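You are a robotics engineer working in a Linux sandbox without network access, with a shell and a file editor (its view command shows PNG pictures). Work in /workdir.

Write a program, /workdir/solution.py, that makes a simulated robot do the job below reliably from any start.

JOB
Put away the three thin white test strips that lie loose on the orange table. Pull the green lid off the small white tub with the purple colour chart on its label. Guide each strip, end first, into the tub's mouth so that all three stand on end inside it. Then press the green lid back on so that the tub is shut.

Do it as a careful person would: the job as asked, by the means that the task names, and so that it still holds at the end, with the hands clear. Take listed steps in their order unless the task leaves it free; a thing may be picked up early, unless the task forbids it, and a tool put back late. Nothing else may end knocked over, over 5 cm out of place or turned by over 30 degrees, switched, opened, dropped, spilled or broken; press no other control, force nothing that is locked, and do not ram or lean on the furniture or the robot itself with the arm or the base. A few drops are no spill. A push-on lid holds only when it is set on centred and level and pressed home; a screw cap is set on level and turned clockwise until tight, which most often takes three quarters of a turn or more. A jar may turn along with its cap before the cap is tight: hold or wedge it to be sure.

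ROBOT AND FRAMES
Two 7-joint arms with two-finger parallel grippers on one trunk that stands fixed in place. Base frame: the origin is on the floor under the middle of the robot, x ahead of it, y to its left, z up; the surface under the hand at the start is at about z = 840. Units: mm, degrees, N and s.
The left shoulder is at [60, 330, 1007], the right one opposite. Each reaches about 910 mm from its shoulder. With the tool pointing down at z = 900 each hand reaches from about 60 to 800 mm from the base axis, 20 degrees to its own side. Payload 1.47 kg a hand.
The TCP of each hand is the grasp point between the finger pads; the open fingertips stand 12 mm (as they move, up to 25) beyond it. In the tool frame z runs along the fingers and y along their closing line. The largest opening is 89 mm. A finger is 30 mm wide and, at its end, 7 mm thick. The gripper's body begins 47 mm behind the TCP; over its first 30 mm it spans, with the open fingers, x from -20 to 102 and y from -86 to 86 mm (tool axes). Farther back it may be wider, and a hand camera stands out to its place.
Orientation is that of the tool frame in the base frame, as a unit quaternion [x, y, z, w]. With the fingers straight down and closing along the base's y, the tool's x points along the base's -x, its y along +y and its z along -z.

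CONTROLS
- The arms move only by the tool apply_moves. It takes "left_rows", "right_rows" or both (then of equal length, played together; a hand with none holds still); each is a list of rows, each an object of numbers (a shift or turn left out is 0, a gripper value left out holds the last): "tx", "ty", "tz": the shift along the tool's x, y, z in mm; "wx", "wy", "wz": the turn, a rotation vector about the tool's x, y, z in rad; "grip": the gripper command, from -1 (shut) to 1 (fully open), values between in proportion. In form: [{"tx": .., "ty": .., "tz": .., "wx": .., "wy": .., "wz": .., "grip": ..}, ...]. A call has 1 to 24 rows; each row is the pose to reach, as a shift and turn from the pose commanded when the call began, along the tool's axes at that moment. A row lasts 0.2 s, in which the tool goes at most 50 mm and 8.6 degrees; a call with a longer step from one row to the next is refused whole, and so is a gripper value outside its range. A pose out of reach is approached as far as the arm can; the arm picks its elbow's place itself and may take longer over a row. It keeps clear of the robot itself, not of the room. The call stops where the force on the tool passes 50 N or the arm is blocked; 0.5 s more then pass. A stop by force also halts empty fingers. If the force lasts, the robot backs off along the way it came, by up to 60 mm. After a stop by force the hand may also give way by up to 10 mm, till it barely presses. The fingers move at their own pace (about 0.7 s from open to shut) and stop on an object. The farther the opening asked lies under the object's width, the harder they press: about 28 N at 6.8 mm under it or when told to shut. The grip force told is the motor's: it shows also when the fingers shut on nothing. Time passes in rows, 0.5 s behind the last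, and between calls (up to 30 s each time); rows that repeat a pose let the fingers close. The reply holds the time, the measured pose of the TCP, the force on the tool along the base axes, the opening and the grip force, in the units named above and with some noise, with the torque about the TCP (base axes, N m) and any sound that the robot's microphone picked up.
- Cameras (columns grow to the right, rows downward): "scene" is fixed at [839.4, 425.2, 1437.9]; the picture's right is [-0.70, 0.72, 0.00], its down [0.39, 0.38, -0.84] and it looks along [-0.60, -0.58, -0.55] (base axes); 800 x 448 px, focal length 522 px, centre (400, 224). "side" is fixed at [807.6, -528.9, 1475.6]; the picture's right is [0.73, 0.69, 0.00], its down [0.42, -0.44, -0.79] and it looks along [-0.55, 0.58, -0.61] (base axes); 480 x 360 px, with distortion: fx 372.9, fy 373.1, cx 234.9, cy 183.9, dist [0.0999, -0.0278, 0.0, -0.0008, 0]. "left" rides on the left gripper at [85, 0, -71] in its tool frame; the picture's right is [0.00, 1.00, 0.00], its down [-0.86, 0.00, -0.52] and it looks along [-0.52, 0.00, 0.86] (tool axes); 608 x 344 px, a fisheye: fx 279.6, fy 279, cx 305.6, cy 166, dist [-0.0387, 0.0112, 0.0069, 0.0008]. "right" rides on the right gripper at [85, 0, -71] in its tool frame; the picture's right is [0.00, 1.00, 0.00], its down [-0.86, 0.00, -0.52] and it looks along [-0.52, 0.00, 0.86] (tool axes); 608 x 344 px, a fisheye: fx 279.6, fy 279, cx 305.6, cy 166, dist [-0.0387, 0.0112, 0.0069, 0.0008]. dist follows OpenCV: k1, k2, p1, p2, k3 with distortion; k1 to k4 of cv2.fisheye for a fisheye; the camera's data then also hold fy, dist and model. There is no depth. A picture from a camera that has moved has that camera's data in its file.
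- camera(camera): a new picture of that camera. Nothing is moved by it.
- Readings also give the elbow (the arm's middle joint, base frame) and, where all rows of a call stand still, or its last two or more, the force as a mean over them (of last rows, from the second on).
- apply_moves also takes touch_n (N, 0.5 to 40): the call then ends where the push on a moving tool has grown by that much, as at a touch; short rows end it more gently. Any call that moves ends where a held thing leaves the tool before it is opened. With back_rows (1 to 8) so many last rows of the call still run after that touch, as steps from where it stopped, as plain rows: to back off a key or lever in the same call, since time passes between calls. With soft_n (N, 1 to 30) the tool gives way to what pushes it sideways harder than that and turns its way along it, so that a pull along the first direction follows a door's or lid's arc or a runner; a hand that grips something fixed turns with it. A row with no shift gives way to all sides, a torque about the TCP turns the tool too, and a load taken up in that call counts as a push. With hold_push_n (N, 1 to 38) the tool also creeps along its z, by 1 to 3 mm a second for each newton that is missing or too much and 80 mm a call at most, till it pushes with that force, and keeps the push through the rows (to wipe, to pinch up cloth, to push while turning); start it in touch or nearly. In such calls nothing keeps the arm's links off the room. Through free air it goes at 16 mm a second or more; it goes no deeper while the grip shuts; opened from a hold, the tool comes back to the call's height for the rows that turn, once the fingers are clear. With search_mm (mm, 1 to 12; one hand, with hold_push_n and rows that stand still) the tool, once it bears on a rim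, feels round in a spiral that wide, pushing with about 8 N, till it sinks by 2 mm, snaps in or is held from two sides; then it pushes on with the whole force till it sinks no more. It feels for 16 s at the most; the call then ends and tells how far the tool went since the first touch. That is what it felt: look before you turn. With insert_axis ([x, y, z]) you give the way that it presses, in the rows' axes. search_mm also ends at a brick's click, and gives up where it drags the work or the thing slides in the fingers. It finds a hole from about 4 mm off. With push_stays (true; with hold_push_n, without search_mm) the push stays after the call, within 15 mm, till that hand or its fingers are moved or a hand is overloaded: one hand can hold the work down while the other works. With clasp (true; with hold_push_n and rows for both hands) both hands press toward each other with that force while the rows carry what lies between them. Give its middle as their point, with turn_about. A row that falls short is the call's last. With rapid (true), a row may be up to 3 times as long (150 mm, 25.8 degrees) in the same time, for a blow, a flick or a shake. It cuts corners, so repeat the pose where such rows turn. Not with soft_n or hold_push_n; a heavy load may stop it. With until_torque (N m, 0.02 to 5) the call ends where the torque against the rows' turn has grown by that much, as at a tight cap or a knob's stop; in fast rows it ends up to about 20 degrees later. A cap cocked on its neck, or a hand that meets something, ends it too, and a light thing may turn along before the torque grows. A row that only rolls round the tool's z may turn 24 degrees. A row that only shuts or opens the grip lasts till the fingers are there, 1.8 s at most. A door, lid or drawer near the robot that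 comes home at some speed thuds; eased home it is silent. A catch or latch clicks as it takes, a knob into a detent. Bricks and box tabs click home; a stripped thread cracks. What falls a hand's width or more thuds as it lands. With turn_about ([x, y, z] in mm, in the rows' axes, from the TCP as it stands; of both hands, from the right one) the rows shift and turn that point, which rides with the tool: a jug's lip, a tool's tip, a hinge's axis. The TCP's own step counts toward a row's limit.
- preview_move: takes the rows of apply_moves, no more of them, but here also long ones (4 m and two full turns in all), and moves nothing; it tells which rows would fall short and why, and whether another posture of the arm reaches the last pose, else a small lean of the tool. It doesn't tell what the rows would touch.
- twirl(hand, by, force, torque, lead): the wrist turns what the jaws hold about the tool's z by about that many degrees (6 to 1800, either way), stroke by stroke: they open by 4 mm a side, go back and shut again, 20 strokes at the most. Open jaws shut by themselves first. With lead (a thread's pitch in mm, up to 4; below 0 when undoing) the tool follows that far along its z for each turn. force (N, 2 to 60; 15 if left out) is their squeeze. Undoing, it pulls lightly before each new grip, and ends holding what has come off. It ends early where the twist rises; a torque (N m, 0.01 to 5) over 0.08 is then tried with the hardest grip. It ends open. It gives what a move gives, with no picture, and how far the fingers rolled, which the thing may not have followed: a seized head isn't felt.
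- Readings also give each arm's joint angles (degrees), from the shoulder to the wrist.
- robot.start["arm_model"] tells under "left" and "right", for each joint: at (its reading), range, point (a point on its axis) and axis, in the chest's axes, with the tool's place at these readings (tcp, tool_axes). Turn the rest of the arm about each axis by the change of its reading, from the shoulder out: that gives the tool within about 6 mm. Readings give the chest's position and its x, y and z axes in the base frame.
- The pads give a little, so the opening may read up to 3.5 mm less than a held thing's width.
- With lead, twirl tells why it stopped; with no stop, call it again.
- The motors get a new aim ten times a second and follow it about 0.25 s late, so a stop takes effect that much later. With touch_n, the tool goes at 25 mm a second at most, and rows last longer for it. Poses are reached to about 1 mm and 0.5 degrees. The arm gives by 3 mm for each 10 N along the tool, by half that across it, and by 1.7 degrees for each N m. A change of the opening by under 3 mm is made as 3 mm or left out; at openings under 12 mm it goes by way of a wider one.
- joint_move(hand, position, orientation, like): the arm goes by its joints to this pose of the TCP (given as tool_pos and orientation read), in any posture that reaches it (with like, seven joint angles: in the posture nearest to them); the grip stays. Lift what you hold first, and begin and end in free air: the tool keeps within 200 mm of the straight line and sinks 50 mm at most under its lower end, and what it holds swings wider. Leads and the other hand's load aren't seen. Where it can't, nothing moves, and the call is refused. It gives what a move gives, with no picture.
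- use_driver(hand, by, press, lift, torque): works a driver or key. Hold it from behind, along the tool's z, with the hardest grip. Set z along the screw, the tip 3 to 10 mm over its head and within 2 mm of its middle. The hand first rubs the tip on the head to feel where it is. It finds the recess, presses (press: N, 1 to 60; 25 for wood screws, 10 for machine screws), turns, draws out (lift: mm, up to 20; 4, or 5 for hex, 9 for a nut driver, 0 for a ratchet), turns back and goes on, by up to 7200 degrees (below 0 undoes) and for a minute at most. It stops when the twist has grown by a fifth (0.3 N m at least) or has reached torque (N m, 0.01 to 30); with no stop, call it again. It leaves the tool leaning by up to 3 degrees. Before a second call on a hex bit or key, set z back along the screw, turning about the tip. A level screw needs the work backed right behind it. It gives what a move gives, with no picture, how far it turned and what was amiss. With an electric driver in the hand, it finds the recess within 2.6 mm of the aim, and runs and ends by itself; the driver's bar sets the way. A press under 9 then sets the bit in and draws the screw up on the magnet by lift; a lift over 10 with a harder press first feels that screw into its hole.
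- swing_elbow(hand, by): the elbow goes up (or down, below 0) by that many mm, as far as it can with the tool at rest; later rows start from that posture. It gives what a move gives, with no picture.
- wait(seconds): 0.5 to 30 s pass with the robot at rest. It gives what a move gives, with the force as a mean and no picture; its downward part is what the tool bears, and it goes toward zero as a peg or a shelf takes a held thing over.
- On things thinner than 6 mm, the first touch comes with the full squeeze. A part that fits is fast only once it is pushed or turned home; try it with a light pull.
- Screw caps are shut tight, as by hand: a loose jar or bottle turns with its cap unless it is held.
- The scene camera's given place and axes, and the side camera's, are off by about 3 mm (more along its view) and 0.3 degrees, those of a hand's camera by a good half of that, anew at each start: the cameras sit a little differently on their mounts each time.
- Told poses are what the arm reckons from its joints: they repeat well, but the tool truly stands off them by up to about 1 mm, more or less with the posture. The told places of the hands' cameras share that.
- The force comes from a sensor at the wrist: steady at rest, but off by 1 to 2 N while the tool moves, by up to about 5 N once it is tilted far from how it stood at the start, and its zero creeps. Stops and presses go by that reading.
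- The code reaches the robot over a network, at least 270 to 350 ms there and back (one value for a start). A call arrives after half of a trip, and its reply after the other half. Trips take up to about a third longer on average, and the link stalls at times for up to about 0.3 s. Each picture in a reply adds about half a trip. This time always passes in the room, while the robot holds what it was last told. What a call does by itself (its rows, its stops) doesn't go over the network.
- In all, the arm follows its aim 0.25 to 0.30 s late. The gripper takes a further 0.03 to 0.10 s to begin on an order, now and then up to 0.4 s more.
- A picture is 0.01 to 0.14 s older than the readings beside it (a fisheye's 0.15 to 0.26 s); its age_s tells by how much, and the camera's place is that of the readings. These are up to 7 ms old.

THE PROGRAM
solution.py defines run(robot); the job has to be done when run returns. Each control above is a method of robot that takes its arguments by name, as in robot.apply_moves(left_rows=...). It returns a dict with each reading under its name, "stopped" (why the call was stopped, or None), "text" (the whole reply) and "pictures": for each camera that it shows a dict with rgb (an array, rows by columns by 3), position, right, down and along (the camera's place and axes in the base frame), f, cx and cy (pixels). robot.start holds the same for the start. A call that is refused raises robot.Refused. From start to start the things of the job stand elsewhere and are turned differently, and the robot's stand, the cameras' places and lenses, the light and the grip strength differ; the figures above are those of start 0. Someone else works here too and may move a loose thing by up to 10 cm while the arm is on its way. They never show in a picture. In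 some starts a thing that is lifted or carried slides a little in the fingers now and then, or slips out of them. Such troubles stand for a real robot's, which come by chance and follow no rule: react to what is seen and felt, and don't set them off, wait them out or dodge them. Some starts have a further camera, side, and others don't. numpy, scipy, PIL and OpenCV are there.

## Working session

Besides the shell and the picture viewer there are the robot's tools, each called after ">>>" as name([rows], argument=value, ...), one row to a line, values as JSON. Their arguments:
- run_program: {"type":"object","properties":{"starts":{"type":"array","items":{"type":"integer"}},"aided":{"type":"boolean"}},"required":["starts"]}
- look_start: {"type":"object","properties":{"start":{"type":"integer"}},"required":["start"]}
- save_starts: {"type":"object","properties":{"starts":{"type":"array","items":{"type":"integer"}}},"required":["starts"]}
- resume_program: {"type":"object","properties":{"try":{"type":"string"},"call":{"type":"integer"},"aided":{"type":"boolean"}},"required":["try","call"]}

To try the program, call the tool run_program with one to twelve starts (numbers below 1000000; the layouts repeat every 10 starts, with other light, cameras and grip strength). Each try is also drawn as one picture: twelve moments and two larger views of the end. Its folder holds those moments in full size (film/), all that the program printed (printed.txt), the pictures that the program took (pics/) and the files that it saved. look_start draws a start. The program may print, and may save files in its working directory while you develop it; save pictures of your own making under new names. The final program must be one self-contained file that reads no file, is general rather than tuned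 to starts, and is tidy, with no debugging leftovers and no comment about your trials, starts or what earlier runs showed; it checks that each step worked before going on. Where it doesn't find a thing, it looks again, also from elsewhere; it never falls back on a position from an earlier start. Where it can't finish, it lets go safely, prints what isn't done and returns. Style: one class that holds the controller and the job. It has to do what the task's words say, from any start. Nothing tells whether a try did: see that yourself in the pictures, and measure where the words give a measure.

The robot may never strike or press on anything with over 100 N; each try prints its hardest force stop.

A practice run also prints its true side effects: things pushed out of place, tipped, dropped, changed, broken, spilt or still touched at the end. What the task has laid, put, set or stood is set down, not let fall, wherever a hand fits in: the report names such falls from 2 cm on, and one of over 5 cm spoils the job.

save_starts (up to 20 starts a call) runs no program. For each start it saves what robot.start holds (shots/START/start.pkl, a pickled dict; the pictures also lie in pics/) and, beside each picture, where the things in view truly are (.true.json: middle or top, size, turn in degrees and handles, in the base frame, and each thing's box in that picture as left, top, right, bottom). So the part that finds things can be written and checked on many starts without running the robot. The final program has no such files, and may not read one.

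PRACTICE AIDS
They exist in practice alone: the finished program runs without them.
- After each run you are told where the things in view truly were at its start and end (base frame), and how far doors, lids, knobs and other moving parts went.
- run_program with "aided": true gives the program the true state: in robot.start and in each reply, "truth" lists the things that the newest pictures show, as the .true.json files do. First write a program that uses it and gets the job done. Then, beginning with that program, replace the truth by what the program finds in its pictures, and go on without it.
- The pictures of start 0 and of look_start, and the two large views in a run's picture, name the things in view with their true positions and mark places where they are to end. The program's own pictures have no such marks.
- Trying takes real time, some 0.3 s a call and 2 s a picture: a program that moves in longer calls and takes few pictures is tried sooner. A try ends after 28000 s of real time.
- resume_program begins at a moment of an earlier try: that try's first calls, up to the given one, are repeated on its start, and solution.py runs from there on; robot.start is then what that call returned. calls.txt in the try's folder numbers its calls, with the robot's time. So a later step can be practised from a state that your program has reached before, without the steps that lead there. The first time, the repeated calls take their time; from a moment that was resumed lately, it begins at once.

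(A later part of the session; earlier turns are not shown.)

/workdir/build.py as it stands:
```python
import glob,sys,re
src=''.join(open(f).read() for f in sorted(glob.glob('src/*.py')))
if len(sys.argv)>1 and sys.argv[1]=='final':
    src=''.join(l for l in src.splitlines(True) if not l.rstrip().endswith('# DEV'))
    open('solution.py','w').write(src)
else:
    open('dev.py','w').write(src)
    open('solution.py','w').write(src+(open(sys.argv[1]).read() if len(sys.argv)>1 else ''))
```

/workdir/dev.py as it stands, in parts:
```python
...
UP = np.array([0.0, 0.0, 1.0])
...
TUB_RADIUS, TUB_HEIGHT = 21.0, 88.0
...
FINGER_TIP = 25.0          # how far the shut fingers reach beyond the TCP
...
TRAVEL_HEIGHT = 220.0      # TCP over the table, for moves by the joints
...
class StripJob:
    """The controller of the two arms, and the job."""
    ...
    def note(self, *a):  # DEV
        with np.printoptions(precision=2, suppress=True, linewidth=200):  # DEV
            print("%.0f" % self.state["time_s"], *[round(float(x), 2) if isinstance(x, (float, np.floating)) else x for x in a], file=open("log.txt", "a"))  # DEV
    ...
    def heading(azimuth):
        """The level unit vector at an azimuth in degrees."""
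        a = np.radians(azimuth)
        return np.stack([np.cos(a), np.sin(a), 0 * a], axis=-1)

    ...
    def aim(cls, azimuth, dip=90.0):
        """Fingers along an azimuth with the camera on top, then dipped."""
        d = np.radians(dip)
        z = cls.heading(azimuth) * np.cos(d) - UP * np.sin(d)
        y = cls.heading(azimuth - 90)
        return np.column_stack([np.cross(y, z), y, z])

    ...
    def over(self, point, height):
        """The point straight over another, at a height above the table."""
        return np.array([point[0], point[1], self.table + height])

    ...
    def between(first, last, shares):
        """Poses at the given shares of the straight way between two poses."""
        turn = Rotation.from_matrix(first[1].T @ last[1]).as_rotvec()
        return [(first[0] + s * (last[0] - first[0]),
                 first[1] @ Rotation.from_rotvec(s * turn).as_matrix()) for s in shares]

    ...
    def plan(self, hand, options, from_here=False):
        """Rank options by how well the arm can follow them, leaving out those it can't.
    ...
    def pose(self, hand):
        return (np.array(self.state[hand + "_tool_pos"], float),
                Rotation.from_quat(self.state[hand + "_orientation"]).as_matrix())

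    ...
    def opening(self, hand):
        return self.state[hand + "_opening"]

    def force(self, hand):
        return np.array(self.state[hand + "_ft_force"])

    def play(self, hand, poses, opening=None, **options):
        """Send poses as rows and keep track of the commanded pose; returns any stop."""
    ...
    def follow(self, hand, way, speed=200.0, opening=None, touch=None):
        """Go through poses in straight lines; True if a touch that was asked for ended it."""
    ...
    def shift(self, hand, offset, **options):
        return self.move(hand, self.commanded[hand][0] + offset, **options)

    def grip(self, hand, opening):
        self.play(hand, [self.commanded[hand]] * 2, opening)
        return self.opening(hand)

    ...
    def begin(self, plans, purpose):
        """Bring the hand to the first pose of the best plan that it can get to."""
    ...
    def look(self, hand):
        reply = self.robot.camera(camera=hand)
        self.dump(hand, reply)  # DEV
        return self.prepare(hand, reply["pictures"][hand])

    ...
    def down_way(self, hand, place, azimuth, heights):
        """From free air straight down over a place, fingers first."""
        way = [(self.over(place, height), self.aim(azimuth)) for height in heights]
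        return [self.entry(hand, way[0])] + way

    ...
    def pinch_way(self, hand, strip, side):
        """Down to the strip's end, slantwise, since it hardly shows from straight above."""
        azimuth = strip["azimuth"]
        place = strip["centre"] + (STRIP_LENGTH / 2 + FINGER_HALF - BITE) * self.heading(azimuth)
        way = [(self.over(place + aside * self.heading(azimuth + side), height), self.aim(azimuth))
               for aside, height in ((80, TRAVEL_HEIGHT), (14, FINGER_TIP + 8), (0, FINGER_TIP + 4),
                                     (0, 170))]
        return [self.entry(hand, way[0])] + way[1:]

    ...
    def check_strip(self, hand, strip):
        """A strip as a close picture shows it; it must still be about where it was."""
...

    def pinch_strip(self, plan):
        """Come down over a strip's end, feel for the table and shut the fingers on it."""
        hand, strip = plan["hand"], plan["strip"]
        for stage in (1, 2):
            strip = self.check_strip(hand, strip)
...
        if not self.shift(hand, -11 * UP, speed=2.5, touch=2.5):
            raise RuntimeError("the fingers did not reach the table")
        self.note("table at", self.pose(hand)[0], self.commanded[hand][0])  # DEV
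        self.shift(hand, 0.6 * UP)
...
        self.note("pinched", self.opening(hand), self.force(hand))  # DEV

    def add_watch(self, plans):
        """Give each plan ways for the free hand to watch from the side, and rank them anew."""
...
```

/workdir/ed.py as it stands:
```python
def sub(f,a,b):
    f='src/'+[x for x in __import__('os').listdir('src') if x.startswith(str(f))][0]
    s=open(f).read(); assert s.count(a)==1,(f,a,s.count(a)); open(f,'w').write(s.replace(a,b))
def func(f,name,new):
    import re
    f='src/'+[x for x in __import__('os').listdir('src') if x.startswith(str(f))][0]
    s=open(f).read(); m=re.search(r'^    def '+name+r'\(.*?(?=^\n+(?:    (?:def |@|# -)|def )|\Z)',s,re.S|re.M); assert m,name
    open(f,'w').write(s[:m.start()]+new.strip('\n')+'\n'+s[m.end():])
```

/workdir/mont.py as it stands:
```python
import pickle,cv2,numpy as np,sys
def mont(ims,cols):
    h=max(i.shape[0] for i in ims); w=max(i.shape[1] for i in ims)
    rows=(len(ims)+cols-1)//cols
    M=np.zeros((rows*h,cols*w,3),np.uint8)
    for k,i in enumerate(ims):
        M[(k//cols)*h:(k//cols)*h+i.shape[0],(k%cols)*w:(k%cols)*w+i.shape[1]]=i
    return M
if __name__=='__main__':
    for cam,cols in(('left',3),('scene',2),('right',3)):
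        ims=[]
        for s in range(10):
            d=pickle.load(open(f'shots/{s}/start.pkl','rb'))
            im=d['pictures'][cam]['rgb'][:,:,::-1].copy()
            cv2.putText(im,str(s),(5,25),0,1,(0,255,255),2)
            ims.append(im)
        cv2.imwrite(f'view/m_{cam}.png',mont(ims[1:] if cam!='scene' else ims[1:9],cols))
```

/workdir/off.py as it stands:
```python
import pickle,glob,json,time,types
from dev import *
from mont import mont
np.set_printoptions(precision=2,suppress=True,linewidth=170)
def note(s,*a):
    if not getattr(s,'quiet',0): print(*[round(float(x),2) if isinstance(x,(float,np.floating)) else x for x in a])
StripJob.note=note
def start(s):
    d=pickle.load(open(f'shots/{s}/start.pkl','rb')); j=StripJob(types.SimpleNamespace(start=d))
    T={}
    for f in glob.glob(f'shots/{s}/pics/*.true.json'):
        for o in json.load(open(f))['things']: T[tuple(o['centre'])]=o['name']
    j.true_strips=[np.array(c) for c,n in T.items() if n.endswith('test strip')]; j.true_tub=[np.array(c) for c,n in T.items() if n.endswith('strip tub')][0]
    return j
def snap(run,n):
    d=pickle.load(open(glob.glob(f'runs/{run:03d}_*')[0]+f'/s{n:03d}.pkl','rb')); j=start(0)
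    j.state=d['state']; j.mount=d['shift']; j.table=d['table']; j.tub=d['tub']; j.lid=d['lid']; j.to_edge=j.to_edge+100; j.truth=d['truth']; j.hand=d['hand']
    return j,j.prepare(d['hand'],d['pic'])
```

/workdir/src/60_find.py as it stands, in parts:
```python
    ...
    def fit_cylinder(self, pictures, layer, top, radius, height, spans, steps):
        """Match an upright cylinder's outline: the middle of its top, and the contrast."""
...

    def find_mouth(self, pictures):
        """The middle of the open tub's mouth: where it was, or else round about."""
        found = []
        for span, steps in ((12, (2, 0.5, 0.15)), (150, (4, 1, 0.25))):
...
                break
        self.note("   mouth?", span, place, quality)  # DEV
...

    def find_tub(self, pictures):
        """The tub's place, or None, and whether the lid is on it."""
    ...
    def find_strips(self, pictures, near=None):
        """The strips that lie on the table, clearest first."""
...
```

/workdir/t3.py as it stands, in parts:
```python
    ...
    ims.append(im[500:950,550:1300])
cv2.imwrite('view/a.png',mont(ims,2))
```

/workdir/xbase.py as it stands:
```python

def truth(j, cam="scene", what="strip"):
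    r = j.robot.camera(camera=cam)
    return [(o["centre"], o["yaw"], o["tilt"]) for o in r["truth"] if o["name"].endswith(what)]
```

```bash
cd /workdir && python3 - <<'E'
from ed import *
func(60,'find_mouth','''
    def find_mouth(self, pictures):
        """The middle of the open tub's mouth: where it was, or else round about."""
        found = []
        for span, steps in ((12, (2, 0.5, 0.15)), (150, (4, 1, 0.25))):
            found += [self.fit_cylinder([picture], "solid", self.over(self.tub, TUB_HEIGHT),
                                        TUB_RADIUS, TUB_HEIGHT, (span, span, 0), steps)
                      for picture in pictures]
            place, quality = max(found, key=lambda f: f[1])
            if quality > 0.7:
                break
        self.note("   mouth?", span, place, quality)  # DEV
        return place if quality > 0.45 else None
''')
sub(70,'''((80, TRAVEL_HEIGHT), (18, 60), (0, FINGER_TIP + 12),
                                     (0, FINGER_TIP + 4), (0, 170))]''','''((80, TRAVEL_HEIGHT), (14, FINGER_TIP + 8), (0, FINGER_TIP + 4),
                                     (0, 170))]''')
func(70,'pinch_strip','''
    def pinch_strip(self, plan):
        """Come down over a strip's end, feel for the table and shut the fingers on it."""
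        hand, strip = plan["hand"], plan["strip"]
        for stage in (1, 2):
            strip = self.check_strip(hand, strip)
            self.follow(hand, [self.pinch_way(hand, strip, plan["side"])[stage]], 120, opening=46)
        self.grip(hand, 16)
        if not self.shift(hand, -11 * UP, speed=2.5, touch=2.5):
            raise RuntimeError("the fingers did not reach the table")
        self.note("table at", self.pose(hand)[0], self.commanded[hand][0])  # DEV
        self.shift(hand, 0.6 * UP)
        if self.grip(hand, 0) < 0.15:
            raise RuntimeError("the fingers shut on nothing")
        self.note("pinched", self.opening(hand), self.force(hand))  # DEV
''')
E
python3 build.py
```

```text
(no output)
```

>>> run_program(starts=[0,1,2], aided=true)

```text
start 0: the program ran to its end; ended at 327 s after 155 calls; force stops 0; side effects: none; picture: runs/017_start0/film.png
truly, at the start (base frame, mm): chlorine strip tub middle [432.0, 51.0, 884.0], turned -18.0 degrees; chlorine test strip middle [464.0, 123.0, 842.0], turned -10.0 degrees; chlorine test strip middle [484.0, -117.0, 842.0], turned 170.0 degrees; chlorine test strip middle [504.0, -227.0, 842.0], turned -10.0 degrees; chlorine strip tub lid middle [432.0, 51.0, 924.0], turned -18.0 degrees; scrubbing brush middle [650.0, 283.0, 882.0], turned -86.0 degrees; grout brush middle [664.0, 98.0, 848.0], turned -90.0 degrees
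truly, at the end (base frame, mm): chlorine strip tub middle [433.0, 51.0, 884.0], turned -18.0 degrees; chlorine test strip middle [435.0, 42.0, 881.0], turned 177.0 degrees; chlorine test strip middle [430.0, 52.0, 878.0], turned -5.0 degrees; chlorine test strip middle [428.0, 59.0, 881.0], turned 27.0 degrees; biofilm spray trigger middle [660.0, -523.0, 1065.0], turned to -0.0 degrees (shut 0.0, open 20.0); chlorine strip tub lid middle [433.0, 51.0, 924.0], turned -18.0 degrees
truly, parts that move: biofilm spray trigger turns from 0 (shut) to 20 (open) degrees: -0 at the start, -0 to -0 on the way, -0 at the end; power key slides from 0 (shut) to 2 (open) mm: -0 at the start, -0 to -0 on the way, -0 at the end; zero key slides from 0 (shut) to 2 (open) mm: -0 at the start, -0 to -0 on the way, -0 at the end; read key slides from 0 (shut) to 2 (open) mm: -0 at the start, -0 to -0 on the way, -0 at the end; meter hood turns from 0 (shut) to 105 (open) degrees: -0 at the start, -0 to -0 on the way, -0 at the end
Setback: no strip lies where one was seen
inside 3 shut True

start 1: the program ran to its end; ended at 268 s after 115 calls; force stops 0; side effects: none; picture: runs/017_start1/film.png
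truly, at the start (base frame, mm): chlorine strip tub middle [377.0, 143.0, 884.0], turned 14.0 degrees; chlorine test strip middle [464.0, 173.0, 842.0], turned -10.0 degrees; chlorine test strip middle [484.0, -67.0, 842.0], turned 170.0 degrees; chlorine test strip middle [504.0, -177.0, 842.0], turned -10.0 degrees; chlorine strip tub lid middle [377.0, 143.0, 924.0], turned 14.0 degrees; lab beaker middle [660.0, -160.0, 887.0], turned -90.0 degrees; sample cell middle [662.0, -18.0, 872.0], turned -90.0 degrees; sample cell middle [650.0, 20.0, 872.0], turned -90.0 degrees; sample cell middle [674.0, -56.0, 872.0], turned -90.0 degrees
truly, at the end (base frame, mm): chlorine strip tub middle [377.0, 143.0, 884.0], turned 14.0 degrees; chlorine test strip middle [464.0, 173.0, 842.0], turned -10.0 degrees; chlorine test strip middle [370.0, 138.0, 881.0], turned 118.0 degrees; chlorine test strip middle [504.0, -177.0, 842.0], turned 35.0 degrees; biofilm spray trigger middle [660.0, -473.0, 1065.0], turned to -0.0 degrees (shut 0.0, open 20.0); chlorine strip tub lid middle [453.0, 305.0, 846.0], turned 6.0 degrees; biofilm spray middle [660.0, -510.0, 975.0], turned -90.0 degrees
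truly, parts that move: biofilm spray trigger turns from 0 (shut) to 20 (open) degrees: -0 at the start, -0 to -0 on the way, -0 at the end; power key slides from 0 (shut) to 2 (open) mm: -0 at the start, -0 to -0 on the way, -0 at the end; zero key slides from 0 (shut) to 2 (open) mm: -0 at the start, -0 to -0 on the way, -0 at the end; read key slides from 0 (shut) to 2 (open) mm: -0 at the start, -0 to -0 on the way, -0 at the end; meter hood turns from 0 (shut) to 105 (open) degrees: -0 at the start, -0 to -0 on the way, -0 at the end
Setback: the tub has moved
Setback: no strip lies where one was seen
Setback: the tub has moved
inside 1 shut False

start 2: the program ran to its end; ended at 212 s after 100 calls; force stops 0; side effects: none; picture: runs/017_start2/film.png
truly, at the start (base frame, mm): chlorine strip tub middle [562.0, 255.0, 884.0], turned 66.0 degrees; chlorine test strip middle [464.0, 223.0, 842.0], turned -10.0 degrees; chlorine test strip middle [484.0, -17.0, 842.0], turned 170.0 degrees; chlorine test strip middle [504.0, -127.0, 842.0], turned -10.0 degrees; chlorine strip tub lid middle [562.0, 255.0, 924.0], turned 66.0 degrees; scrubbing brush middle [650.0, 383.0, 882.0], turned -86.0 degrees; grout brush middle [664.0, 198.0, 848.0], turned -90.0 degrees; lab beaker middle [660.0, -110.0, 887.0], turned -90.0 degrees; sample cell middle [650.0, 70.0, 872.0], turned -90.0 degrees; sample cell middle [662.0, 32.0, 872.0], turned -90.0 degrees; sample cell middle [674.0, -6.0, 872.0], turned -90.0 degrees
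truly, at the end (base frame, mm): chlorine strip tub middle [562.0, 256.0, 884.0], turned 65.0 degrees; chlorine test strip middle [526.0, 242.0, 840.0], turned -15.0 degrees; chlorine test strip middle [482.0, -13.0, 840.0], turned -9.0 degrees; chlorine test strip middle [568.0, 260.0, 881.0], turned -4.0 degrees; biofilm spray trigger middle [660.0, -423.0, 1065.0], turned to -0.0 degrees (shut 0.0, open 20.0); chlorine strip tub lid middle [504.0, 383.0, 846.0], turned 66.0 degrees; biofilm spray middle [660.0, -460.0, 975.0], turned -90.0 degrees
truly, parts that move: biofilm spray trigger turns from 0 (shut) to 20 (open) degrees: -0 at the start, -0 to -0 on the way, -0 at the end; power key slides from 0 (shut) to 2 (open) mm: -0 at the start, -0 to -0 on the way, -0 at the end; zero key slides from 0 (shut) to 2 (open) mm: -0 at the start, -0 to -0 on the way, -0 at the end; read key slides from 0 (shut) to 2 (open) mm: -0 at the start, -0 to -0 on the way, -0 at the end; meter hood turns from 0 (shut) to 105 (open) degrees: -0 at the start, -0 to -0 on the way, -0 at the end
Setback: no strip lies where one was seen
Setback: the left hand did not get there (stopped in row 5 (left hand): the held thing left the tool; the commanded pose is now the measured one)
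Setback: the fingers shut on nothing
inside 1 shut False
```

```bash
cd /workdir; ls runs | tail -3; ./lg 17 "   strip|lid\?|mouth\? 12" | tail -n +8 | head -120
```

```text
017_start0
017_start1
017_start2
38 lid gripped 47.2 [0.5 0.3 0.5]
43    reply left {'heard': 'pop'} [431.2  50.9 975.2] [-0.1, -0.1, -0.1]
43 pulled 47.2 [-0.1 -0.1 -0.1] [-0.5  0.6  0.7]
43   pic 8 right ['b lid', [431, 51, 958], 0]
51 laid down [570.2  76.  864. ]
60 tub down [432.2  39.2 893.9]
71 survey [433.    46.45 928.  ] False [568.5   77.85 853.  ] 3 0
78 begin take a strip right 2.46 {'pinch': 259, 'azimuth': 0} [ 27.   8.  41. 135. -99.  66. 139.]
78   pic 11 right ['b lid', [571, 76, 846], 0]
89 table at [ 496.8 -268.3  865.2] [ 496.62 -268.47  865.2 ]
91 pinched 0.3 [-0.3 -0.2  0. ]
102 begin get a view left 1.15 {'bearing': 80, 'elevation': 45} [ -12.    4.    0.  124.   61.   94. -133.]
104   pic 13 left ['strip', [448, 46, 982], 20]
104    held? -0.3 0.4 0.77 65.5 [-80.5    0.    23.24]
110   pic 14 left ['strip', [430, 51, 896], 20]
110    mouth? 150 [432.15  51.1  928.  ] 0.56
114   pic 15 left ['strip', [426, 58, 881], 22]
114    held? 55.9 -8.6 0.01 27.5 [-30.42   0.    -8.87]
128 survey [431.8  47.6 928. ] False [568.35  78.   853.  ] 3 1
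134 begin take a strip right 2.46 {'pinch': 260, 'azimuth': 0} [ 43.   7.  24. 135. -98.  64. 139.]
144 table at [ 476.7 -158.2  865. ] [ 476.77 -158.11  865.  ]
146 pinched 0.3 [ 0.  -0.7  0.1]
157 begin get a view left 1.15 {'bearing': 80, 'elevation': 45} [ -13.    4.    0.  125.   61.   94. -133.]
158   pic 20 left ['strip', [446, 48, 982], 20]
158    held? -0.8 1.1 0.76 65.0 [-79.99   0.    24.51]
164   pic 21 left ['strip', [432, 52, 896], 20]
164    mouth? 150 [431.95  51.1  928.  ] 0.55
168   pic 22 left ['strip', [428, 57, 880], 25] ['strip', [427, 59, 881], 22]
168    held? -10.9 12.0 0.01 41.0 [-55.26   0.    42.25]
182 survey [431.6  47.6 928. ] False [568.3   77.65 853.  ] 2 2
188 begin take a strip right 2.56 {'pinch': 81, 'azimuth': 150} [  12.   47.   15.   75.   45.  106. -129.]
199 table at [470.3 162.6 865.1] [470.13 163.18 865.1 ]
201 pinched 0.3 [ 0.3 -0.7 -0.2]
211 begin get a view left 1.33 {'bearing': 80, 'elevation': 45} [ -13.    4.    0.  125.   61.   94. -133.]
212   pic 27 left ['strip', [419, 54, 983], 160]
212    held? 0.3 0.7 0.76 64.0 [-79.     0.    22.86]
218   pic 28 left ['strip', [433, 50, 897], 160]
218    mouth? 150 [431.95  51.45 928.  ] 0.6
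222   pic 29 left ['strip', [433, 41, 881], 160]
222    held? -67.3 14.0 0.03 26.0 [-25.03   0.    60.49]
238 survey [431.95  46.95 928.  ] False [568.8  77.5 853. ] 1 3
245 begin take a strip right 2.57 {'pinch': 112, 'azimuth': 150} [  29.   47.  -12.   73.   59.  115. -136.]
245 SETBACK no strip lies where one was seen
250 survey [431.95  47.1  928.  ] False [568.65  77.5  853.  ] 0 3
258 begin hold the tub right 3.52 {'azimuth': 105} [  12.   25.    6.  123.   86.   78. -148.]
266 holding [431.75  51.45 928.  ] 41.6 [ 0.  -0.1  0.7]
269 begin reach the lid left 0.54 {'azimuth': 105} [ 33.   1.   4. 120.  -0.  59. 142.]
269   pic 38 left ['p tub', [432, 52, 884], 0] ['strip', [434, 43, 881], 157] ['strip', [430, 52, 878], 36]
276 lid gripped 47.2 [0.  0.2 0.3]
279   pic 40 left ['b lid', [432, 50, 957], 0]
279 lid held [ -0.15  -0.5  -13.5 ] 0.81
285 lowered [ 0.3  -0.75 -1.5 ] [-0.2 -0.2  0.6]
291    reply left {'stopped': 'stopped in row 4 (left hand): it sank and bears again, or is held from two sides; the commanded pose is now the measured one', 'the left tool went since the first touch': [-0.7, 3.1, -9.0]} [431.7  53.9 944. ]
291 searched [ -0.2    1.95 -10.5 ] [-0.5 -0.2  0.7]
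301    reply left {'heard': 'snap'} [432.4  50.9 955.8] [-0.7, 0.0, 2.0]
301 pressed 25 [ 0.65 -0.55 -0.2 ] [-0.7  0.   2. ]  snap
306 lid height [ 0.35 -0.45 -0.2 ] [-0.3 -0.3  0.8]
307   pic 42 right ['p tub', [433, 51, 884], 0] ['strip', [435, 42, 881], 157] ['strip', [430, 51, 878], 36] ['strip', [428, 59, 881], 21] ['b lid', [433, 51, 924], 0]
315 tub down [436.3  38.3 893.9]
326   pic 43 left ['strip', [435, 42, 881], 158]
326 survey [431.25  53.6  931.  ] True None 0 3
6   pic 0 left ['p tub', [377, 143, 884], 0] ['strip', [464, 173, 842], 90] ['strip', [484, -67, 842], 90] ['strip', [504, -177, 842], 90] ['b lid', [377, 143, 924], 0]
6 camera left [ 83.5   1.2 -71.6] 0.37
12 camera right [ 83.6  -2.5 -71.9] 0.39
12 survey [377.5  147.15 931.  ] True None 4 0
21 begin hold the tub right 3.54 {'azimuth': 105} [  30.   24.    5.  124.  100.   70. -149.]
29 holding [375.9  144.15 931.  ] 41.5 [ 0.2 -2.1  0.6]
32 begin reach the lid left 0.15 {'azimuth': 105} [ 30. -17.   0. 141.   0.  57. 135.]
37 lid gripped 47.7 [ 0.5 -0.1 -0.2]
43    reply left {'heard': 'pop'} [376.5 145.  975.7] [-0.2, 0.0, -0.3]
43 pulled 47.7 [-0.2  0.  -0.3] [ 0.6 -2.2  0.4]
43   pic 8 right ['b lid', [377, 143, 958], 0]
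51 laid down [451.8 307.4 863.4]
59 tub down [379.6 131.9 894. ]
71   pic 9 left ['b lid', [453, 305, 846], 0]
71 survey [377.4 141.7 928. ] False [450.2  307.15 853.  ] 4 0
78 begin take a strip right 2.32 {'pinch': 82, 'azimuth': 120} [  30.   22.    4.  113.   78.   74. -133.]
89 table at [489.3 -26.4 865. ] [489.33 -26.27 865.  ]
92 pinched 0.3 [-0.2 -0.2  0. ]
101 begin get a view left 1.14 {'bearing': 40, 'elevation': 45} [  -8.   37.   -1.   75.   39.  128. -142.]
102   pic 13 left ['strip', [369, 156, 982], 163]
102    held? -2.7 2.2 0.36 62.0 [-76.93   0.    27.62]
102    mouth? 150 [375.4  142.95 928.  ] 0.67
108   pic 14 left ['strip', [375, 145, 896], 163]
108    mouth? 150 [519.9  263.45 928.  ] 0.45
108 SETBACK the tub has moved
125 laid down [489.6 -26.4 866.2]
134    mouth? 150 [377.4  142.45 928.  ] 0.88
134 survey [377.4  142.45 928.  ] False [450.5 307.2 853. ] 4 0
142 begin take a strip right 2.32 {'pinch': 80, 'azimuth': 120} [  29.   23.    4.  113.   78.   74. -133.]
152 table at [489.9 -26.8 864.9] [489.9  -26.97 864.9 ]
154 pinched 0.3 [-0.5 -0.1  0.1]
164 begin get a view left 1.14 {'bearing': 40, 'elevation': 45} [  -8.   38.   -1.   75.   39.  128. -142.]
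165   pic 19 left ['strip', [371, 155, 983], 160]
165    held? 0.5 1.2 0.36 64.0 [-79.     0.    23.14]
165    mouth? 150 [375.75 143.1  928.  ] 0.67
171   pic 20 left ['strip', [377, 143, 897], 160]
171    mouth? 150 [374.45 141.95 928.  ] 0.51
175   pic 21 left ['strip', [370, 138, 881], 158]
175    held? 69.3 -13.7 0.22 54.5 [-34.26   0.   -42.18]
191 survey [377.3 142.1 928. ] False [450.2 307.  853. ] 3 1
199 begin take a strip left 2.63 {'pinch': 238, 'azimuth': -120} [  40.   16.  -47.  126.   58.  106. -151.]
199 SETBACK no strip lies where one was seen
204 survey [376.65 142.25 928.  ] False [449.65 306.85 853.  ] 2 1
212 begin take a strip right 2.32 {'pinch': 79, 'azimuth': 120} [  29.   22.    4.  113.   78.   74. -133.]
223 table at [ 509.8 -136.7  865. ] [ 509.51 -136.78  865.  ]
226 pinched 0.3 [-0.5 -0.2  0.2]
235 begin get a view left 1.14 {'bearing': 40, 'elevation': 45} [  -8.   37.   -0.   75.   39.  128. -142.]
236   pic 29 left ['strip', [370, 155, 984], 160]
236    held? 0.4 1.5 0.44 62.5 [-77.5    0.    23.56]
236    mouth? 150 [375.45 142.9  928.  ] 0.68
242   pic 30 left ['strip', [376, 143, 898], 160]
242    mouth? 150 [519.45 264.4  928.  ] 0.5
242 SETBACK the tub has moved
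259 laid down [ 510.2 -137.   865.9]
6   pic 0 left ['p tub', [562, 255, 884], 0] ['strip', [464, 223, 842], 90] ['strip', [484, -17, 842], 90] ['strip', [504, -127, 842], 90] ['b lid', [562, 255, 924], 0]
6 camera left [ 84.   -0.2 -67.5] 0.39
12 camera right [ 85.4  -0.7 -68.9] 0.43
12 survey [560.  255.5 931. ] True None 3 0
21 begin hold the tub right 5.07 {'azimuth': 75} [  42.   43.    1.   92.  131.   45. -147.]
```

```bash
cd /workdir && cat > lg <<'E'
#!/bin/bash
# lg RUN START [pattern to drop]
cat runs/$(printf %03d $1)_start$2/log.txt | grep -vE "begin park|pic [0-9]+ (left|right)$|${3:-XXX}" | cut -c1-220
E
cat > vw.py <<'E'
import sys,glob,cv2,pickle
from mont import mont
# vw.py scale cols run:start:i,j,k ...
sc=float(sys.argv[1]); cols=int(sys.argv[2]); ims=[]
for a in sys.argv[3:]:
    r,s,sel=a.split(':')
    for i in eval('['+sel+']'):
        try: d=pickle.load(open(f'runs/{int(r):03d}_start{s}/s{i:03d}.pkl','rb'))
        except FileNotFoundError: continue
        im=cv2.resize(d['pic']['rgb'][:,:,::-1],(int(608*sc),int(344*sc)),interpolation=cv2.INTER_CUBIC if sc>=1 else cv2.INTER_AREA)
        cv2.putText(im,f'{r}:{s}:{i} '+d['hand'],(3,15),0,.5,(0,255,255),1); ims.append(im)
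cv2.imwrite('view/a.png',mont(ims,cols))
E
python3 - <<'E'
s=open('off.py').read().replace("def snap(run,n):","def snap(run,st,n):").replace("glob.glob(f'runs/{run:03d}_*')[0]+f'/s{n:03d}.pkl'","f'runs/{run:03d}_start{st}/s{n:03d}.pkl'"); open('off.py','w').write(s)
E
./lg 17 2 "lid\?|mouth\? 12" | tail -n +11; python3 vw.py 0.8 3 17:1:13,14,21,24,25 17:2:11,16,17,18
```

```text
36 lid gripped 47.6 [0.1 0.1 0.3]
42    reply left {'heard': 'pop'} [562.  256.4 975.1] [0.0, 0.0, -0.3]
42 pulled 47.6 [ 0.   0.  -0.3] [-0.3 -1.7  1.1]
42   pic 8 right ['b lid', [562, 255, 958], 1]
49 laid down [503.1 384.1 864. ]
57 tub down [559.6 244.6 893.5]
69   pic 9 left ['b lid', [504, 383, 846], 0]
69    strip [464.43 222.84 842.5 ] 80.96 0.49 75.0 5.25 0.97 1.0
69    strip [484.56 -16.53 842.5 ] 80.84 0.42 76.0 7.0 0.99 1.0
69    strip [ 503.64 -130.52  842.5 ] 79.73 0.37 73.5 8.25 0.94 1.0
69 survey [562.5 254.9 928. ] False [501.35 383.15 853.  ] 3 0
77 begin take a strip left 2.46 {'pinch': 261, 'azimuth': -60} [  18.    8.  -35.  135.   91.   71. -139.]
77    strip [462.52 225.98 842.5 ] 80.44 0.56 75.0 3.0 1.01 1.0
81   pic 12 left ['strip', [526, 242, 840], 80]
81 SETBACK no strip lies where one was seen
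90    strip [524.55 243.62 842.5 ] 75.0 1.06 75.0 6.25 1.32 0.98
90    strip [484.99 -17.03 842.5 ] 81.41 0.45 74.0 6.5 1.04 1.0
90    strip [ 504.7  -127.15  842.5 ] 79.57 0.35 77.0 5.75 0.89 1.0
90 survey [562.85 255.05 928.  ] False [501.5  383.15 853.  ] 3 0
96 begin take a strip right 2.91 {'pinch': 260, 'azimuth': 0} [ 58.  48.   8.  74. -93.  61. 117.]
96    strip [ 505.14 -125.31  842.5 ] 79.82 0.54 76.0 3.0 0.91 0.98
96    strip [485.17 -15.17 842.5 ] 80.52 0.45 76.0 3.5 1.02 1.0
100    strip [ 505.37 -124.55  842.5 ] 80.39 0.68 76.0 1.75 0.92 0.87
106 table at [ 498.4 -166.3  865.3] [ 498.28 -166.46  865.3 ]
109 pinched 0.3 [0.  0.2 0.1]
119 begin get a view left 1.33 {'bearing': 80, 'elevation': 45} [ -30.   43.   -1.   68.   54.  117. -127.]
120   pic 17 left ['strip', [579, 255, 982], 19]
120    held? -2.2 1.9 0.73 65.0 [-79.95   0.    26.9 ]
126   pic 18 left ['strip', [563, 257, 897], 19]
126    mouth? 150 [561.15 256.35 928.  ] 0.55
130   pic 19 left ['p tub', [562, 256, 884], 0] ['strip', [568, 260, 881], 17]
130    held? 49.9 1.5 0.02 46.5 [-44.95   0.   -11.57]
144    strip [524.13 243.71 842.5 ] 75.01 1.07 75.0 6.25 1.32 0.97
144    strip [484.91 -17.23 842.5 ] 81.14 0.39 71.5 6.0 1.06 1.0
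144 survey [562.3  255.85 928.  ] False [501.   383.35 853.  ] 2 1
151 begin take a strip left 2.44 {'pinch': 261, 'azimuth': -60} [  21.    8.  -38.  135.   92.   72. -139.]
151    strip [482.23 -14.67 842.5 ] 80.53 0.56 75.0 3.0 1.02 1.0
155    strip [483.66 -15.61 842.5 ] 80.51 0.78 75.0 1.75 1.0 0.81
162 table at [476.7 -57.5 863.7] [476.65 -57.53 863.7 ]
165 pinched 0.3 [ 0.  -0.2  0.3]
167    reply left {'stopped': 'stopped in row 5 (left hand): the held thing left the tool; the commanded pose is now the measured one'} [476.4 -57.3 995.9] [0.0, 0.0, -0.4]
167 SETBACK the left hand did not get there (stopped in row 5 (left hand): the held thing left the tool; the commanded pose is now the measured one)
172 laid down [477.1 -57.5 867.3]
181   pic 24 left ['strip', [482, -13, 840], 80]
181    strip [524.8  243.59 842.5 ] 75.18 1.06 75.0 6.25 1.31 0.97
181    strip [481.57 -17.13 842.5 ] 80.4 1.04 72.5 7.25 1.38 1.0
181 survey [562.8 255.7 928. ] False [501.85 383.   853.  ] 2 1
189 begin take a strip left 2.44 {'pinch': 260, 'azimuth': -60} [  22.    8.  -39.  135.   92.   72. -139.]
189    strip [479.31 -12.11 842.5 ] 80.61 1.26 74.0 5.25 1.34 1.0
193    strip [480.3  -15.15 842.5 ] 80.64 1.16 72.5 5.25 1.15 0.82
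200 table at [473.4 -57.3 863.9] [473.39 -57.08 863.9 ]
202 SETBACK the fingers shut on nothing
```

View /workdir/view/a.png

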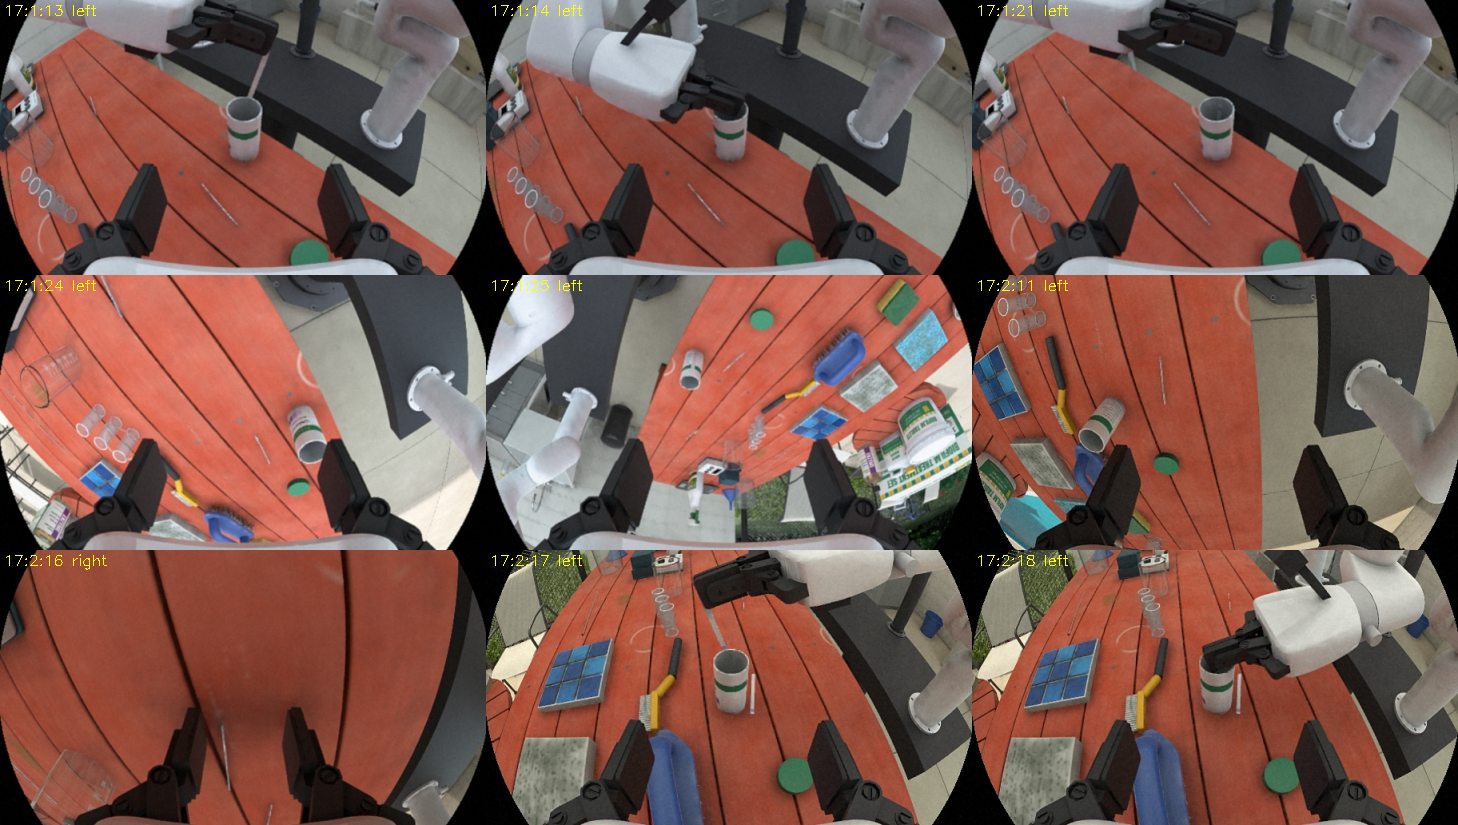

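```bash
cd /workdir && cat > t4.py <<'E'
from off import *
j=start(2); j.quiet=1
def face(a,d):
    x=j.heading(180-a); zh=j.heading(180-a-np.sign(a)*90); z=zh*np.cos(np.radians(d))-UP*np.sin(np.radians(d))
    return np.column_stack([x,np.cross(z,x),z])
for ex in (280,380):
  for d in (0,30):
    print('edge',ex,'dip',d,'(left hand) cols y=',list(range(-400,601,100)))
    for a in (-60,-45,-30,-15,15,30,45,60):
        R=face(a,d); ops=[]
        for y in range(-400,601,100):
            p=np.array([ex-10,y,840.])-R@[-15,0,22]; r=p-40*R[:,2]
            ops.append(dict(way=[(j.over(r,200),R),(r,R),(p,R),(p+[60,0,120],R)],cost=0,y=y))
        P={p['y']:p for p in j.plan('left',ops)}
        print('  a',a,' '.join('%5.1f'%P[y]['cost'] if y in P else '    -' for y in range(-400,601,100)), np.degrees(P[0]['track'][6]).round() if 0 in P else '')
E
python3 t4.py; tail -3 runs/017_start2/calls.txt
```

```text
edge 280 dip 0 (left hand) cols y= [-400, -300, -200, -100, 0, 100, 200, 300, 400, 500, 600]
  a -60     -     -     -     -     -     -     -     -     -     -     - 
  a -45     -     -     -     -     -     -     -     -     -     -     - 
  a -30     -     -     -     -     -     -     -     -     -     -     - 
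  a -15     -     -     -     -     -     -     -     -     -     -     - 
  a 15     -     -     -     -     -     -     -     -     -     -     - 
  a 30     -     -     -     -     -     -     -     -     -     -     - 
  a 45     -     -     -     -     -     -     -     -     -     -     - 
  a 60     -     -     -     -     -     -     -     -     -     -     - 
edge 280 dip 30 (left hand) cols y= [-400, -300, -200, -100, 0, 100, 200, 300, 400, 500, 600]
  a -60   0.4   0.4   0.5   0.9     -     -     -     -     -   2.4   0.4 
  a -45   0.5   0.5   0.6   1.6     -     -     -     -     -   0.8   0.3 
  a -30   0.7   0.6   2.0   4.9     -     -     -     -   2.2   0.4   0.3 
  a -15     -   3.8     -     -     -     -     -     -   0.8   0.4   0.4 
  a 15     -     -     -     -   0.4   0.4   0.4   1.9     -     -     - [  77.   37.    0.   95.  -25.  103. -111.]
  a 30     -     -     -   1.1   0.3   0.4   0.6   4.1     -     -     - [  82.   30.   -1.  107.  -33.   95. -115.]
  a 45     -     -     -   0.3   0.3   0.4   1.9     -     -     -     - [  87.   23.   -2.  119.  -41.   87. -118.]
  a 60     -     -   0.5   0.3   0.3   0.7     -     -     -     -     - [  91.   16.   -3.  131.  -50.   78. -120.]
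edge 380 dip 0 (left hand) cols y= [-400, -300, -200, -100, 0, 100, 200, 300, 400, 500, 600]
  a -60     -     -     -     -     -     -     -     -     -     -     - 
  a -45     -     -     -     -     -     -     -     -     -     -     - 
  a -30     -     -     -     -     -     -     -     -     -     -     - 
  a -15     -     -     -     -     -     -     -     -     -     -     - 
  a 15     -     -     -     -     -     -     -     -     -     -     - 
  a 30     -     -     -     -     -     -     -     -     -     -     - 
  a 45     -     -     -     -     -     -     -     -     -     -     - 
  a 60     -     -     -     -     -     -     -     -     -     -     - 
edge 380 dip 30 (left hand) cols y= [-400, -300, -200, -100, 0, 100, 200, 300, 400, 500, 600]
  a -60   0.4   0.5   0.5   0.6   2.6     -     -     -     -   1.7   0.4 [  53.   -3.    4.  155. -139.   36.   69.]
  a -45   0.6   0.6   0.6   1.6   6.7     -     -   8.0   2.9   0.4   0.3 [  91.   -7.  -42.  157. -169.   32.   79.]
  a -30   2.5   1.4     -   5.2     -     -   7.3   3.8   0.9   0.4   0.3 
  a -15   3.1   3.0   2.6   4.1     -     -   3.4   1.3   0.4   0.3   0.3 
  a 15     -     -     -     -   0.4   0.3   0.3   0.5   2.1   5.3     - [  67.   42.    1.   87.  -33.  103. -118.]
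  a 30     -     -     -   2.9   0.3   0.3   0.4   1.8     -     -     - [  72.   34.   -0.  101.  -41.   92. -122.]
  a 45     -     -     -   0.3   0.3   0.4   1.0     -     -     -     - [  75.   26.   -2.  115.  -50.   82. -124.]
  a 60     -     -   0.9   0.4   0.3   0.5   3.3     -     -     -     - [  78.   18.   -3.  128.  -61.   72. -125.]
98 206.0 s apply_moves
99 210.0 s joint_move
100 211.9 s apply_moves
```

View /workdir/start0/pics/000_side.png

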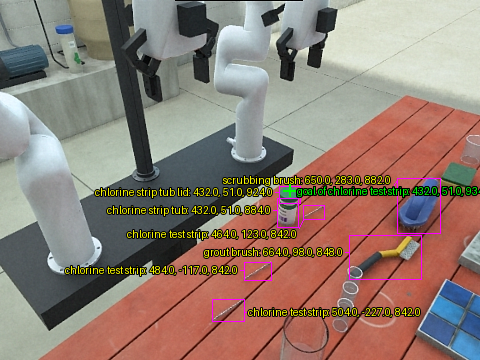

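```bash
cd /workdir && cat xbase.py - > x2.py <<'E'
def face(j,a,d):
    x=j.heading(180-a); zh=j.heading(180-a-np.sign(a)*90); z=zh*np.cos(np.radians(d))-UP*np.sin(np.radians(d))
    return np.column_stack([x,np.cross(z,x),z])
def run(robot):
    np.set_printoptions(precision=1,suppress=True)
    j = StripJob(robot); h = "right"; j.mount[h]=np.array([85.4,-.7,-68.9]); j.to_edge=j.to_edge+100
    def say(t,cam=h): print(t, j.pose(h)[0], j.commanded[h][0], j.force(h), j.opening(h), [t for t in truth(j, cam) if t[0][1] < 100] if cam else "")
    S=np.array([482,-13,840.]); az=260.6; R=j.aim(az)
    way=j.down_way(h,S,az,(40,29))
    T=np.array([330,-20,840.])-13.5*j.heading(225)
    j.begin(j.plan(h,[dict(way=way+[(j.over(T,25),j.aim(225))],cost=0)]),"x")
    j.follow(h,way[1:2],opening=0); j.follow(h,way[2:],speed=30)
    j.shift(h,-11*UP,speed=2.5,touch=2.5); say("touch","scene")
    first=j.commanded[h]; last=(np.r_[T[:2],first[0][2]],j.aim(225))
    print(j.play(h,[first]*4+j.between(first,last,np.linspace(0,1,20)),hold_push_n=5)); say("drag","scene")
    j.shift(h,30*UP,speed=30); say("up","scene")
    j.shift(h,100*UP,opening=50); say("up"); s=j.find_strips([j.look(h)],T); print(s)
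    c=np.array([t for t in truth(j) if t[0][1]<100][0][0]); b=[t for t in truth(j) if t[0][1]<100][0][1]+90
    a=180-((b-135)%180+135); print("a",a)
    R=face(j,a,22); p=c+0.3*UP+27.5*R[:,0]-R@[-15,0,21]; r=p-30*R[:,2]
    way=[(j.over(r,220),R),(r,R),(p,R)]
    j.begin(j.plan(h,[dict(way=way,cost=0)]),"x"); j.look(h)
    j.follow(h,way[1:2],opening=30); j.look(h); j.follow(h,way[2:],speed=20,opening=20,touch=3); j.look(h); say("at","scene")
    j.grip(h,0); say("shut","scene")
    j.shift(h,[40,0,60],speed=60); say("lift","scene")
E
python3 build.py x2.py
```

```text
(no output)
```

>>> resume_program(try="runs/017_start2", call=100, aided=true)

```text
start 2: the program crashed; ended at 212 s after 0 calls; force stops 0; side effects: none; picture: runs/018_start2/film.png
truly, at the start (base frame, mm): chlorine strip tub middle [562.0, 255.0, 884.0], turned 66.0 degrees; chlorine test strip middle [464.0, 223.0, 842.0], turned -10.0 degrees; chlorine test strip middle [484.0, -17.0, 842.0], turned 170.0 degrees; chlorine test strip middle [504.0, -127.0, 842.0], turned -10.0 degrees; chlorine strip tub lid middle [562.0, 255.0, 924.0], turned 66.0 degrees; scrubbing brush middle [650.0, 383.0, 882.0], turned -86.0 degrees; grout brush middle [664.0, 198.0, 848.0], turned -90.0 degrees; lab beaker middle [660.0, -110.0, 887.0], turned -90.0 degrees; sample cell middle [650.0, 70.0, 872.0], turned -90.0 degrees; sample cell middle [662.0, 32.0, 872.0], turned -90.0 degrees; sample cell middle [674.0, -6.0, 872.0], turned -90.0 degrees
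truly, at the end (base frame, mm): chlorine strip tub middle [562.0, 256.0, 884.0], turned 65.0 degrees; chlorine test strip middle [526.0, 242.0, 840.0], turned -15.0 degrees; chlorine test strip middle [482.0, -13.0, 840.0], turned -9.0 degrees; chlorine test strip middle [568.0, 260.0, 881.0], turned -4.0 degrees; biofilm spray trigger middle [660.0, -423.0, 1065.0], turned to -0.0 degrees (shut 0.0, open 20.0); chlorine strip tub lid middle [504.0, 383.0, 846.0], turned 66.0 degrees; biofilm spray middle [660.0, -460.0, 975.0], turned -90.0 degrees
truly, parts that move: biofilm spray trigger turns from 0 (shut) to 20 (open) degrees: -0 at the start, -0 to -0 on the way, -0 at the end; power key slides from 0 (shut) to 2 (open) mm: -0 at the start, -0 to -0 on the way, -0 at the end; zero key slides from 0 (shut) to 2 (open) mm: -0 at the start, -0 to -0 on the way, -0 at the end; read key slides from 0 (shut) to 2 (open) mm: -0 at the start, -0 to -0 on the way, -0 at the end; meter hood turns from 0 (shut) to 105 (open) degrees: -0 at the start, -0 to -0 on the way, -0 at the end
Traceback (most recent call last):
  File "solution.py", line 1107, in run
    j.begin(j.plan(h,[dict(way=way+[(j.over(T,25),j.aim(225))],cost=0)]),"x")
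    ~~~~~~~^^^^^^^^^^^^^^^^^^^^^^^^^^^^^^^^^^^^^^^^^^^^^^^^^^^^^^^^^^^^^^^^^^
  File "solution.py", line 386, in begin
    raise RuntimeError("found no way to " + purpose)
RuntimeError: found no way to x
```

```bash
cd /workdir && sed -i 's/az=260.6;/az=80.6;/; s/j.aim(225)/j.aim(45)/g' x2.py && python3 build.py x2.py && wc -l src/*.py
```

```text
   46 src/00_head.py
   34 src/10_init.py
   55 src/20_geom.py
  152 src/30_plan.py
  130 src/40_motion.py
   86 src/50_vision.py
  187 src/60_find.py
  402 src/70_job.py
 1092 total
```

>>> resume_program(try="runs/017_start2", call=100, aided=true)

```text
start 2: the program crashed; ended at 212 s after 0 calls; force stops 0; side effects: none; picture: runs/019_start2/film.png
truly, at the start (base frame, mm): chlorine strip tub middle [562.0, 255.0, 884.0], turned 66.0 degrees; chlorine test strip middle [464.0, 223.0, 842.0], turned -10.0 degrees; chlorine test strip middle [484.0, -17.0, 842.0], turned 170.0 degrees; chlorine test strip middle [504.0, -127.0, 842.0], turned -10.0 degrees; chlorine strip tub lid middle [562.0, 255.0, 924.0], turned 66.0 degrees; scrubbing brush middle [650.0, 383.0, 882.0], turned -86.0 degrees; grout brush middle [664.0, 198.0, 848.0], turned -90.0 degrees; lab beaker middle [660.0, -110.0, 887.0], turned -90.0 degrees; sample cell middle [650.0, 70.0, 872.0], turned -90.0 degrees; sample cell middle [662.0, 32.0, 872.0], turned -90.0 degrees; sample cell middle [674.0, -6.0, 872.0], turned -90.0 degrees
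truly, at the end (base frame, mm): chlorine strip tub middle [562.0, 256.0, 884.0], turned 65.0 degrees; chlorine test strip middle [526.0, 242.0, 840.0], turned -15.0 degrees; chlorine test strip middle [482.0, -13.0, 840.0], turned -9.0 degrees; biofilm spray trigger middle [660.0, -423.0, 1065.0], turned to -0.0 degrees (shut 0.0, open 20.0); chlorine strip tub lid middle [504.0, 383.0, 846.0], turned 66.0 degrees; biofilm spray middle [660.0, -460.0, 975.0], turned -90.0 degrees
truly, parts that move: biofilm spray trigger turns from 0 (shut) to 20 (open) degrees: -0 at the start, -0 to -0 on the way, -0 at the end
Traceback (most recent call last):
  File "solution.py", line 1107, in run
    j.begin(j.plan(h,[dict(way=way+[(j.over(T,25),j.aim(45))],cost=0)]),"x")
    ~~~~~~~^^^^^^^^^^^^^^^^^^^^^^^^^^^^^^^^^^^^^^^^^^^^^^^^^^^^^^^^^^^^^^^^^
  File "solution.py", line 386, in begin
    raise RuntimeError("found no way to " + purpose)
RuntimeError: found no way to x
```

```bash
cd /workdir && cat > t4.py <<'E'
from off import *
j=start(2); j.quiet=1; h='right'
m=j.robot.start['arm_model'][h]; print(m['tcp'],m['tool_axes'],m['at'],j.pose(h))
m=j.robot.start['arm_model']['left']; print(m['tcp'],m['tool_axes'],m['at'],j.pose('left'))
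S=np.array([482,-13,840.]);T=np.array([330,-20,840.])-13.5*j.heading(225)
for az,b in ((80.6,45),(260.6,225)):
    way=j.down_way(h,S,az,(40,29)); P=j.plan(h,[dict(way=way+[(j.over(T,25),j.aim(b))],cost=0)]); print([(p['cost'],np.degrees(p['track'][-1])) for p in P])
E
python3 t4.py; python3 - <<'E'
import pickle,glob
for f in sorted(glob.glob('/workdir/runs/00[3-9]*/printed.txt')):
    s=open(f).read()
    if 'arm_model' in s or 'tool_axes' in s: print(f,s[:600])
E
```

```text
[386.9, -60.4, 195.8] [[-1.0, 0.0001, -0.0015], [0.0001, 1.0, -0.0004], [0.0015, -0.0004, -1.0]] [35.58, -4.71, 3.67, 82.85, 0.23, 101.8, -140.71] (array([ 387. ,  -60.4, 1202.8]), array([[-1.,  0.,  0.],
       [ 0.,  1.,  0.],
       [-0.,  0., -1.]]))
[373.7, 272.7, 132.3] [[-1.0, 0.0, 0.0013], [0.0, 1.0, 0.0025], [-0.0013, 0.0025, -1.0]] [73.85, -42.31, -37.58, 113.69, -24.79, 101.18, -140.84] (array([ 373.7,  272.7, 1139.1]), array([[-1.,  0., -0.],
       [-0.,  1.,  0.],
       [ 0.,  0., -1.]]))
[(np.float64(0.5380043457331073), array([ 47.39,  -0.05,   1.49, 135.24,   0.03,  44.78,   3.86]))]
[]
/workdir/runs/009_start0/printed.txt ["right joints allow a turn about the tool's z of", 'chest position', 'chest axes', 'truth', 'pictures', 'arm_model']
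left t 128.9 pos [419.9 230.6 864.7] err [-0.1  0.6  0.2] 0.26 F [-0.3, -0.1, 0.0] open 64.0 0.0  []
left t 130.9 pos [419.7 230.6 864.6] err None None F [-0.1, 0.2, 0.1] open 47.5 27.8  []
    1 ['strip tub', [436.0, 52.0, 884.0], -19.0, 0, [840.0, 928.0]]
    1 ['test strip', [464.0, 123.0, 842.0], -10.0, 90, [840.0, 845.0]]
    1 ['test strip', [437.0, 54.0, 878.0], 55.0, 162, [840.0, 915.0]]
    1 ['test strip', [433.0, 52.0, 878.0], 162.0, 163, [841.0, 915.0]]
    1 ['stri
```

```bash
cd /workdir && python3 - <<'E'
from ed import *
func(30,'read_arm_model','''
    def read_arm_model(self, hand):
        start = self.robot.start
        model, chest = start["arm_model"][hand], np.array(start["chest axes"])
        places = np.array([*model["point"], model["tcp"]]) @ chest + start["chest position"]
        axes = np.array(model["axis"]) @ chest
        tool_axes = Rotation.from_matrix((model["tool_axes"] @ chest).T).as_matrix()
        limits = np.array(model["range"], float) + [5, -5]
        limits[3] = 30, 170      # the elbow neither stretched nor folded right up
        return dict(at=np.radians(model["at"]), limits=np.radians(limits), points=places[:-1],
                    axes=axes / np.linalg.norm(axes, axis=1, keepdims=True),
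                    tool=(places[-1], tool_axes))
''')
E
python3 build.py x2.py; python3 t4.py | tail -2
```

```text
[(np.float64(0.5378139135590915), array([ 47.37,  -0.05,   1.48, 135.21,  -0.  ,  44.84,   3.84]))]
[]
```

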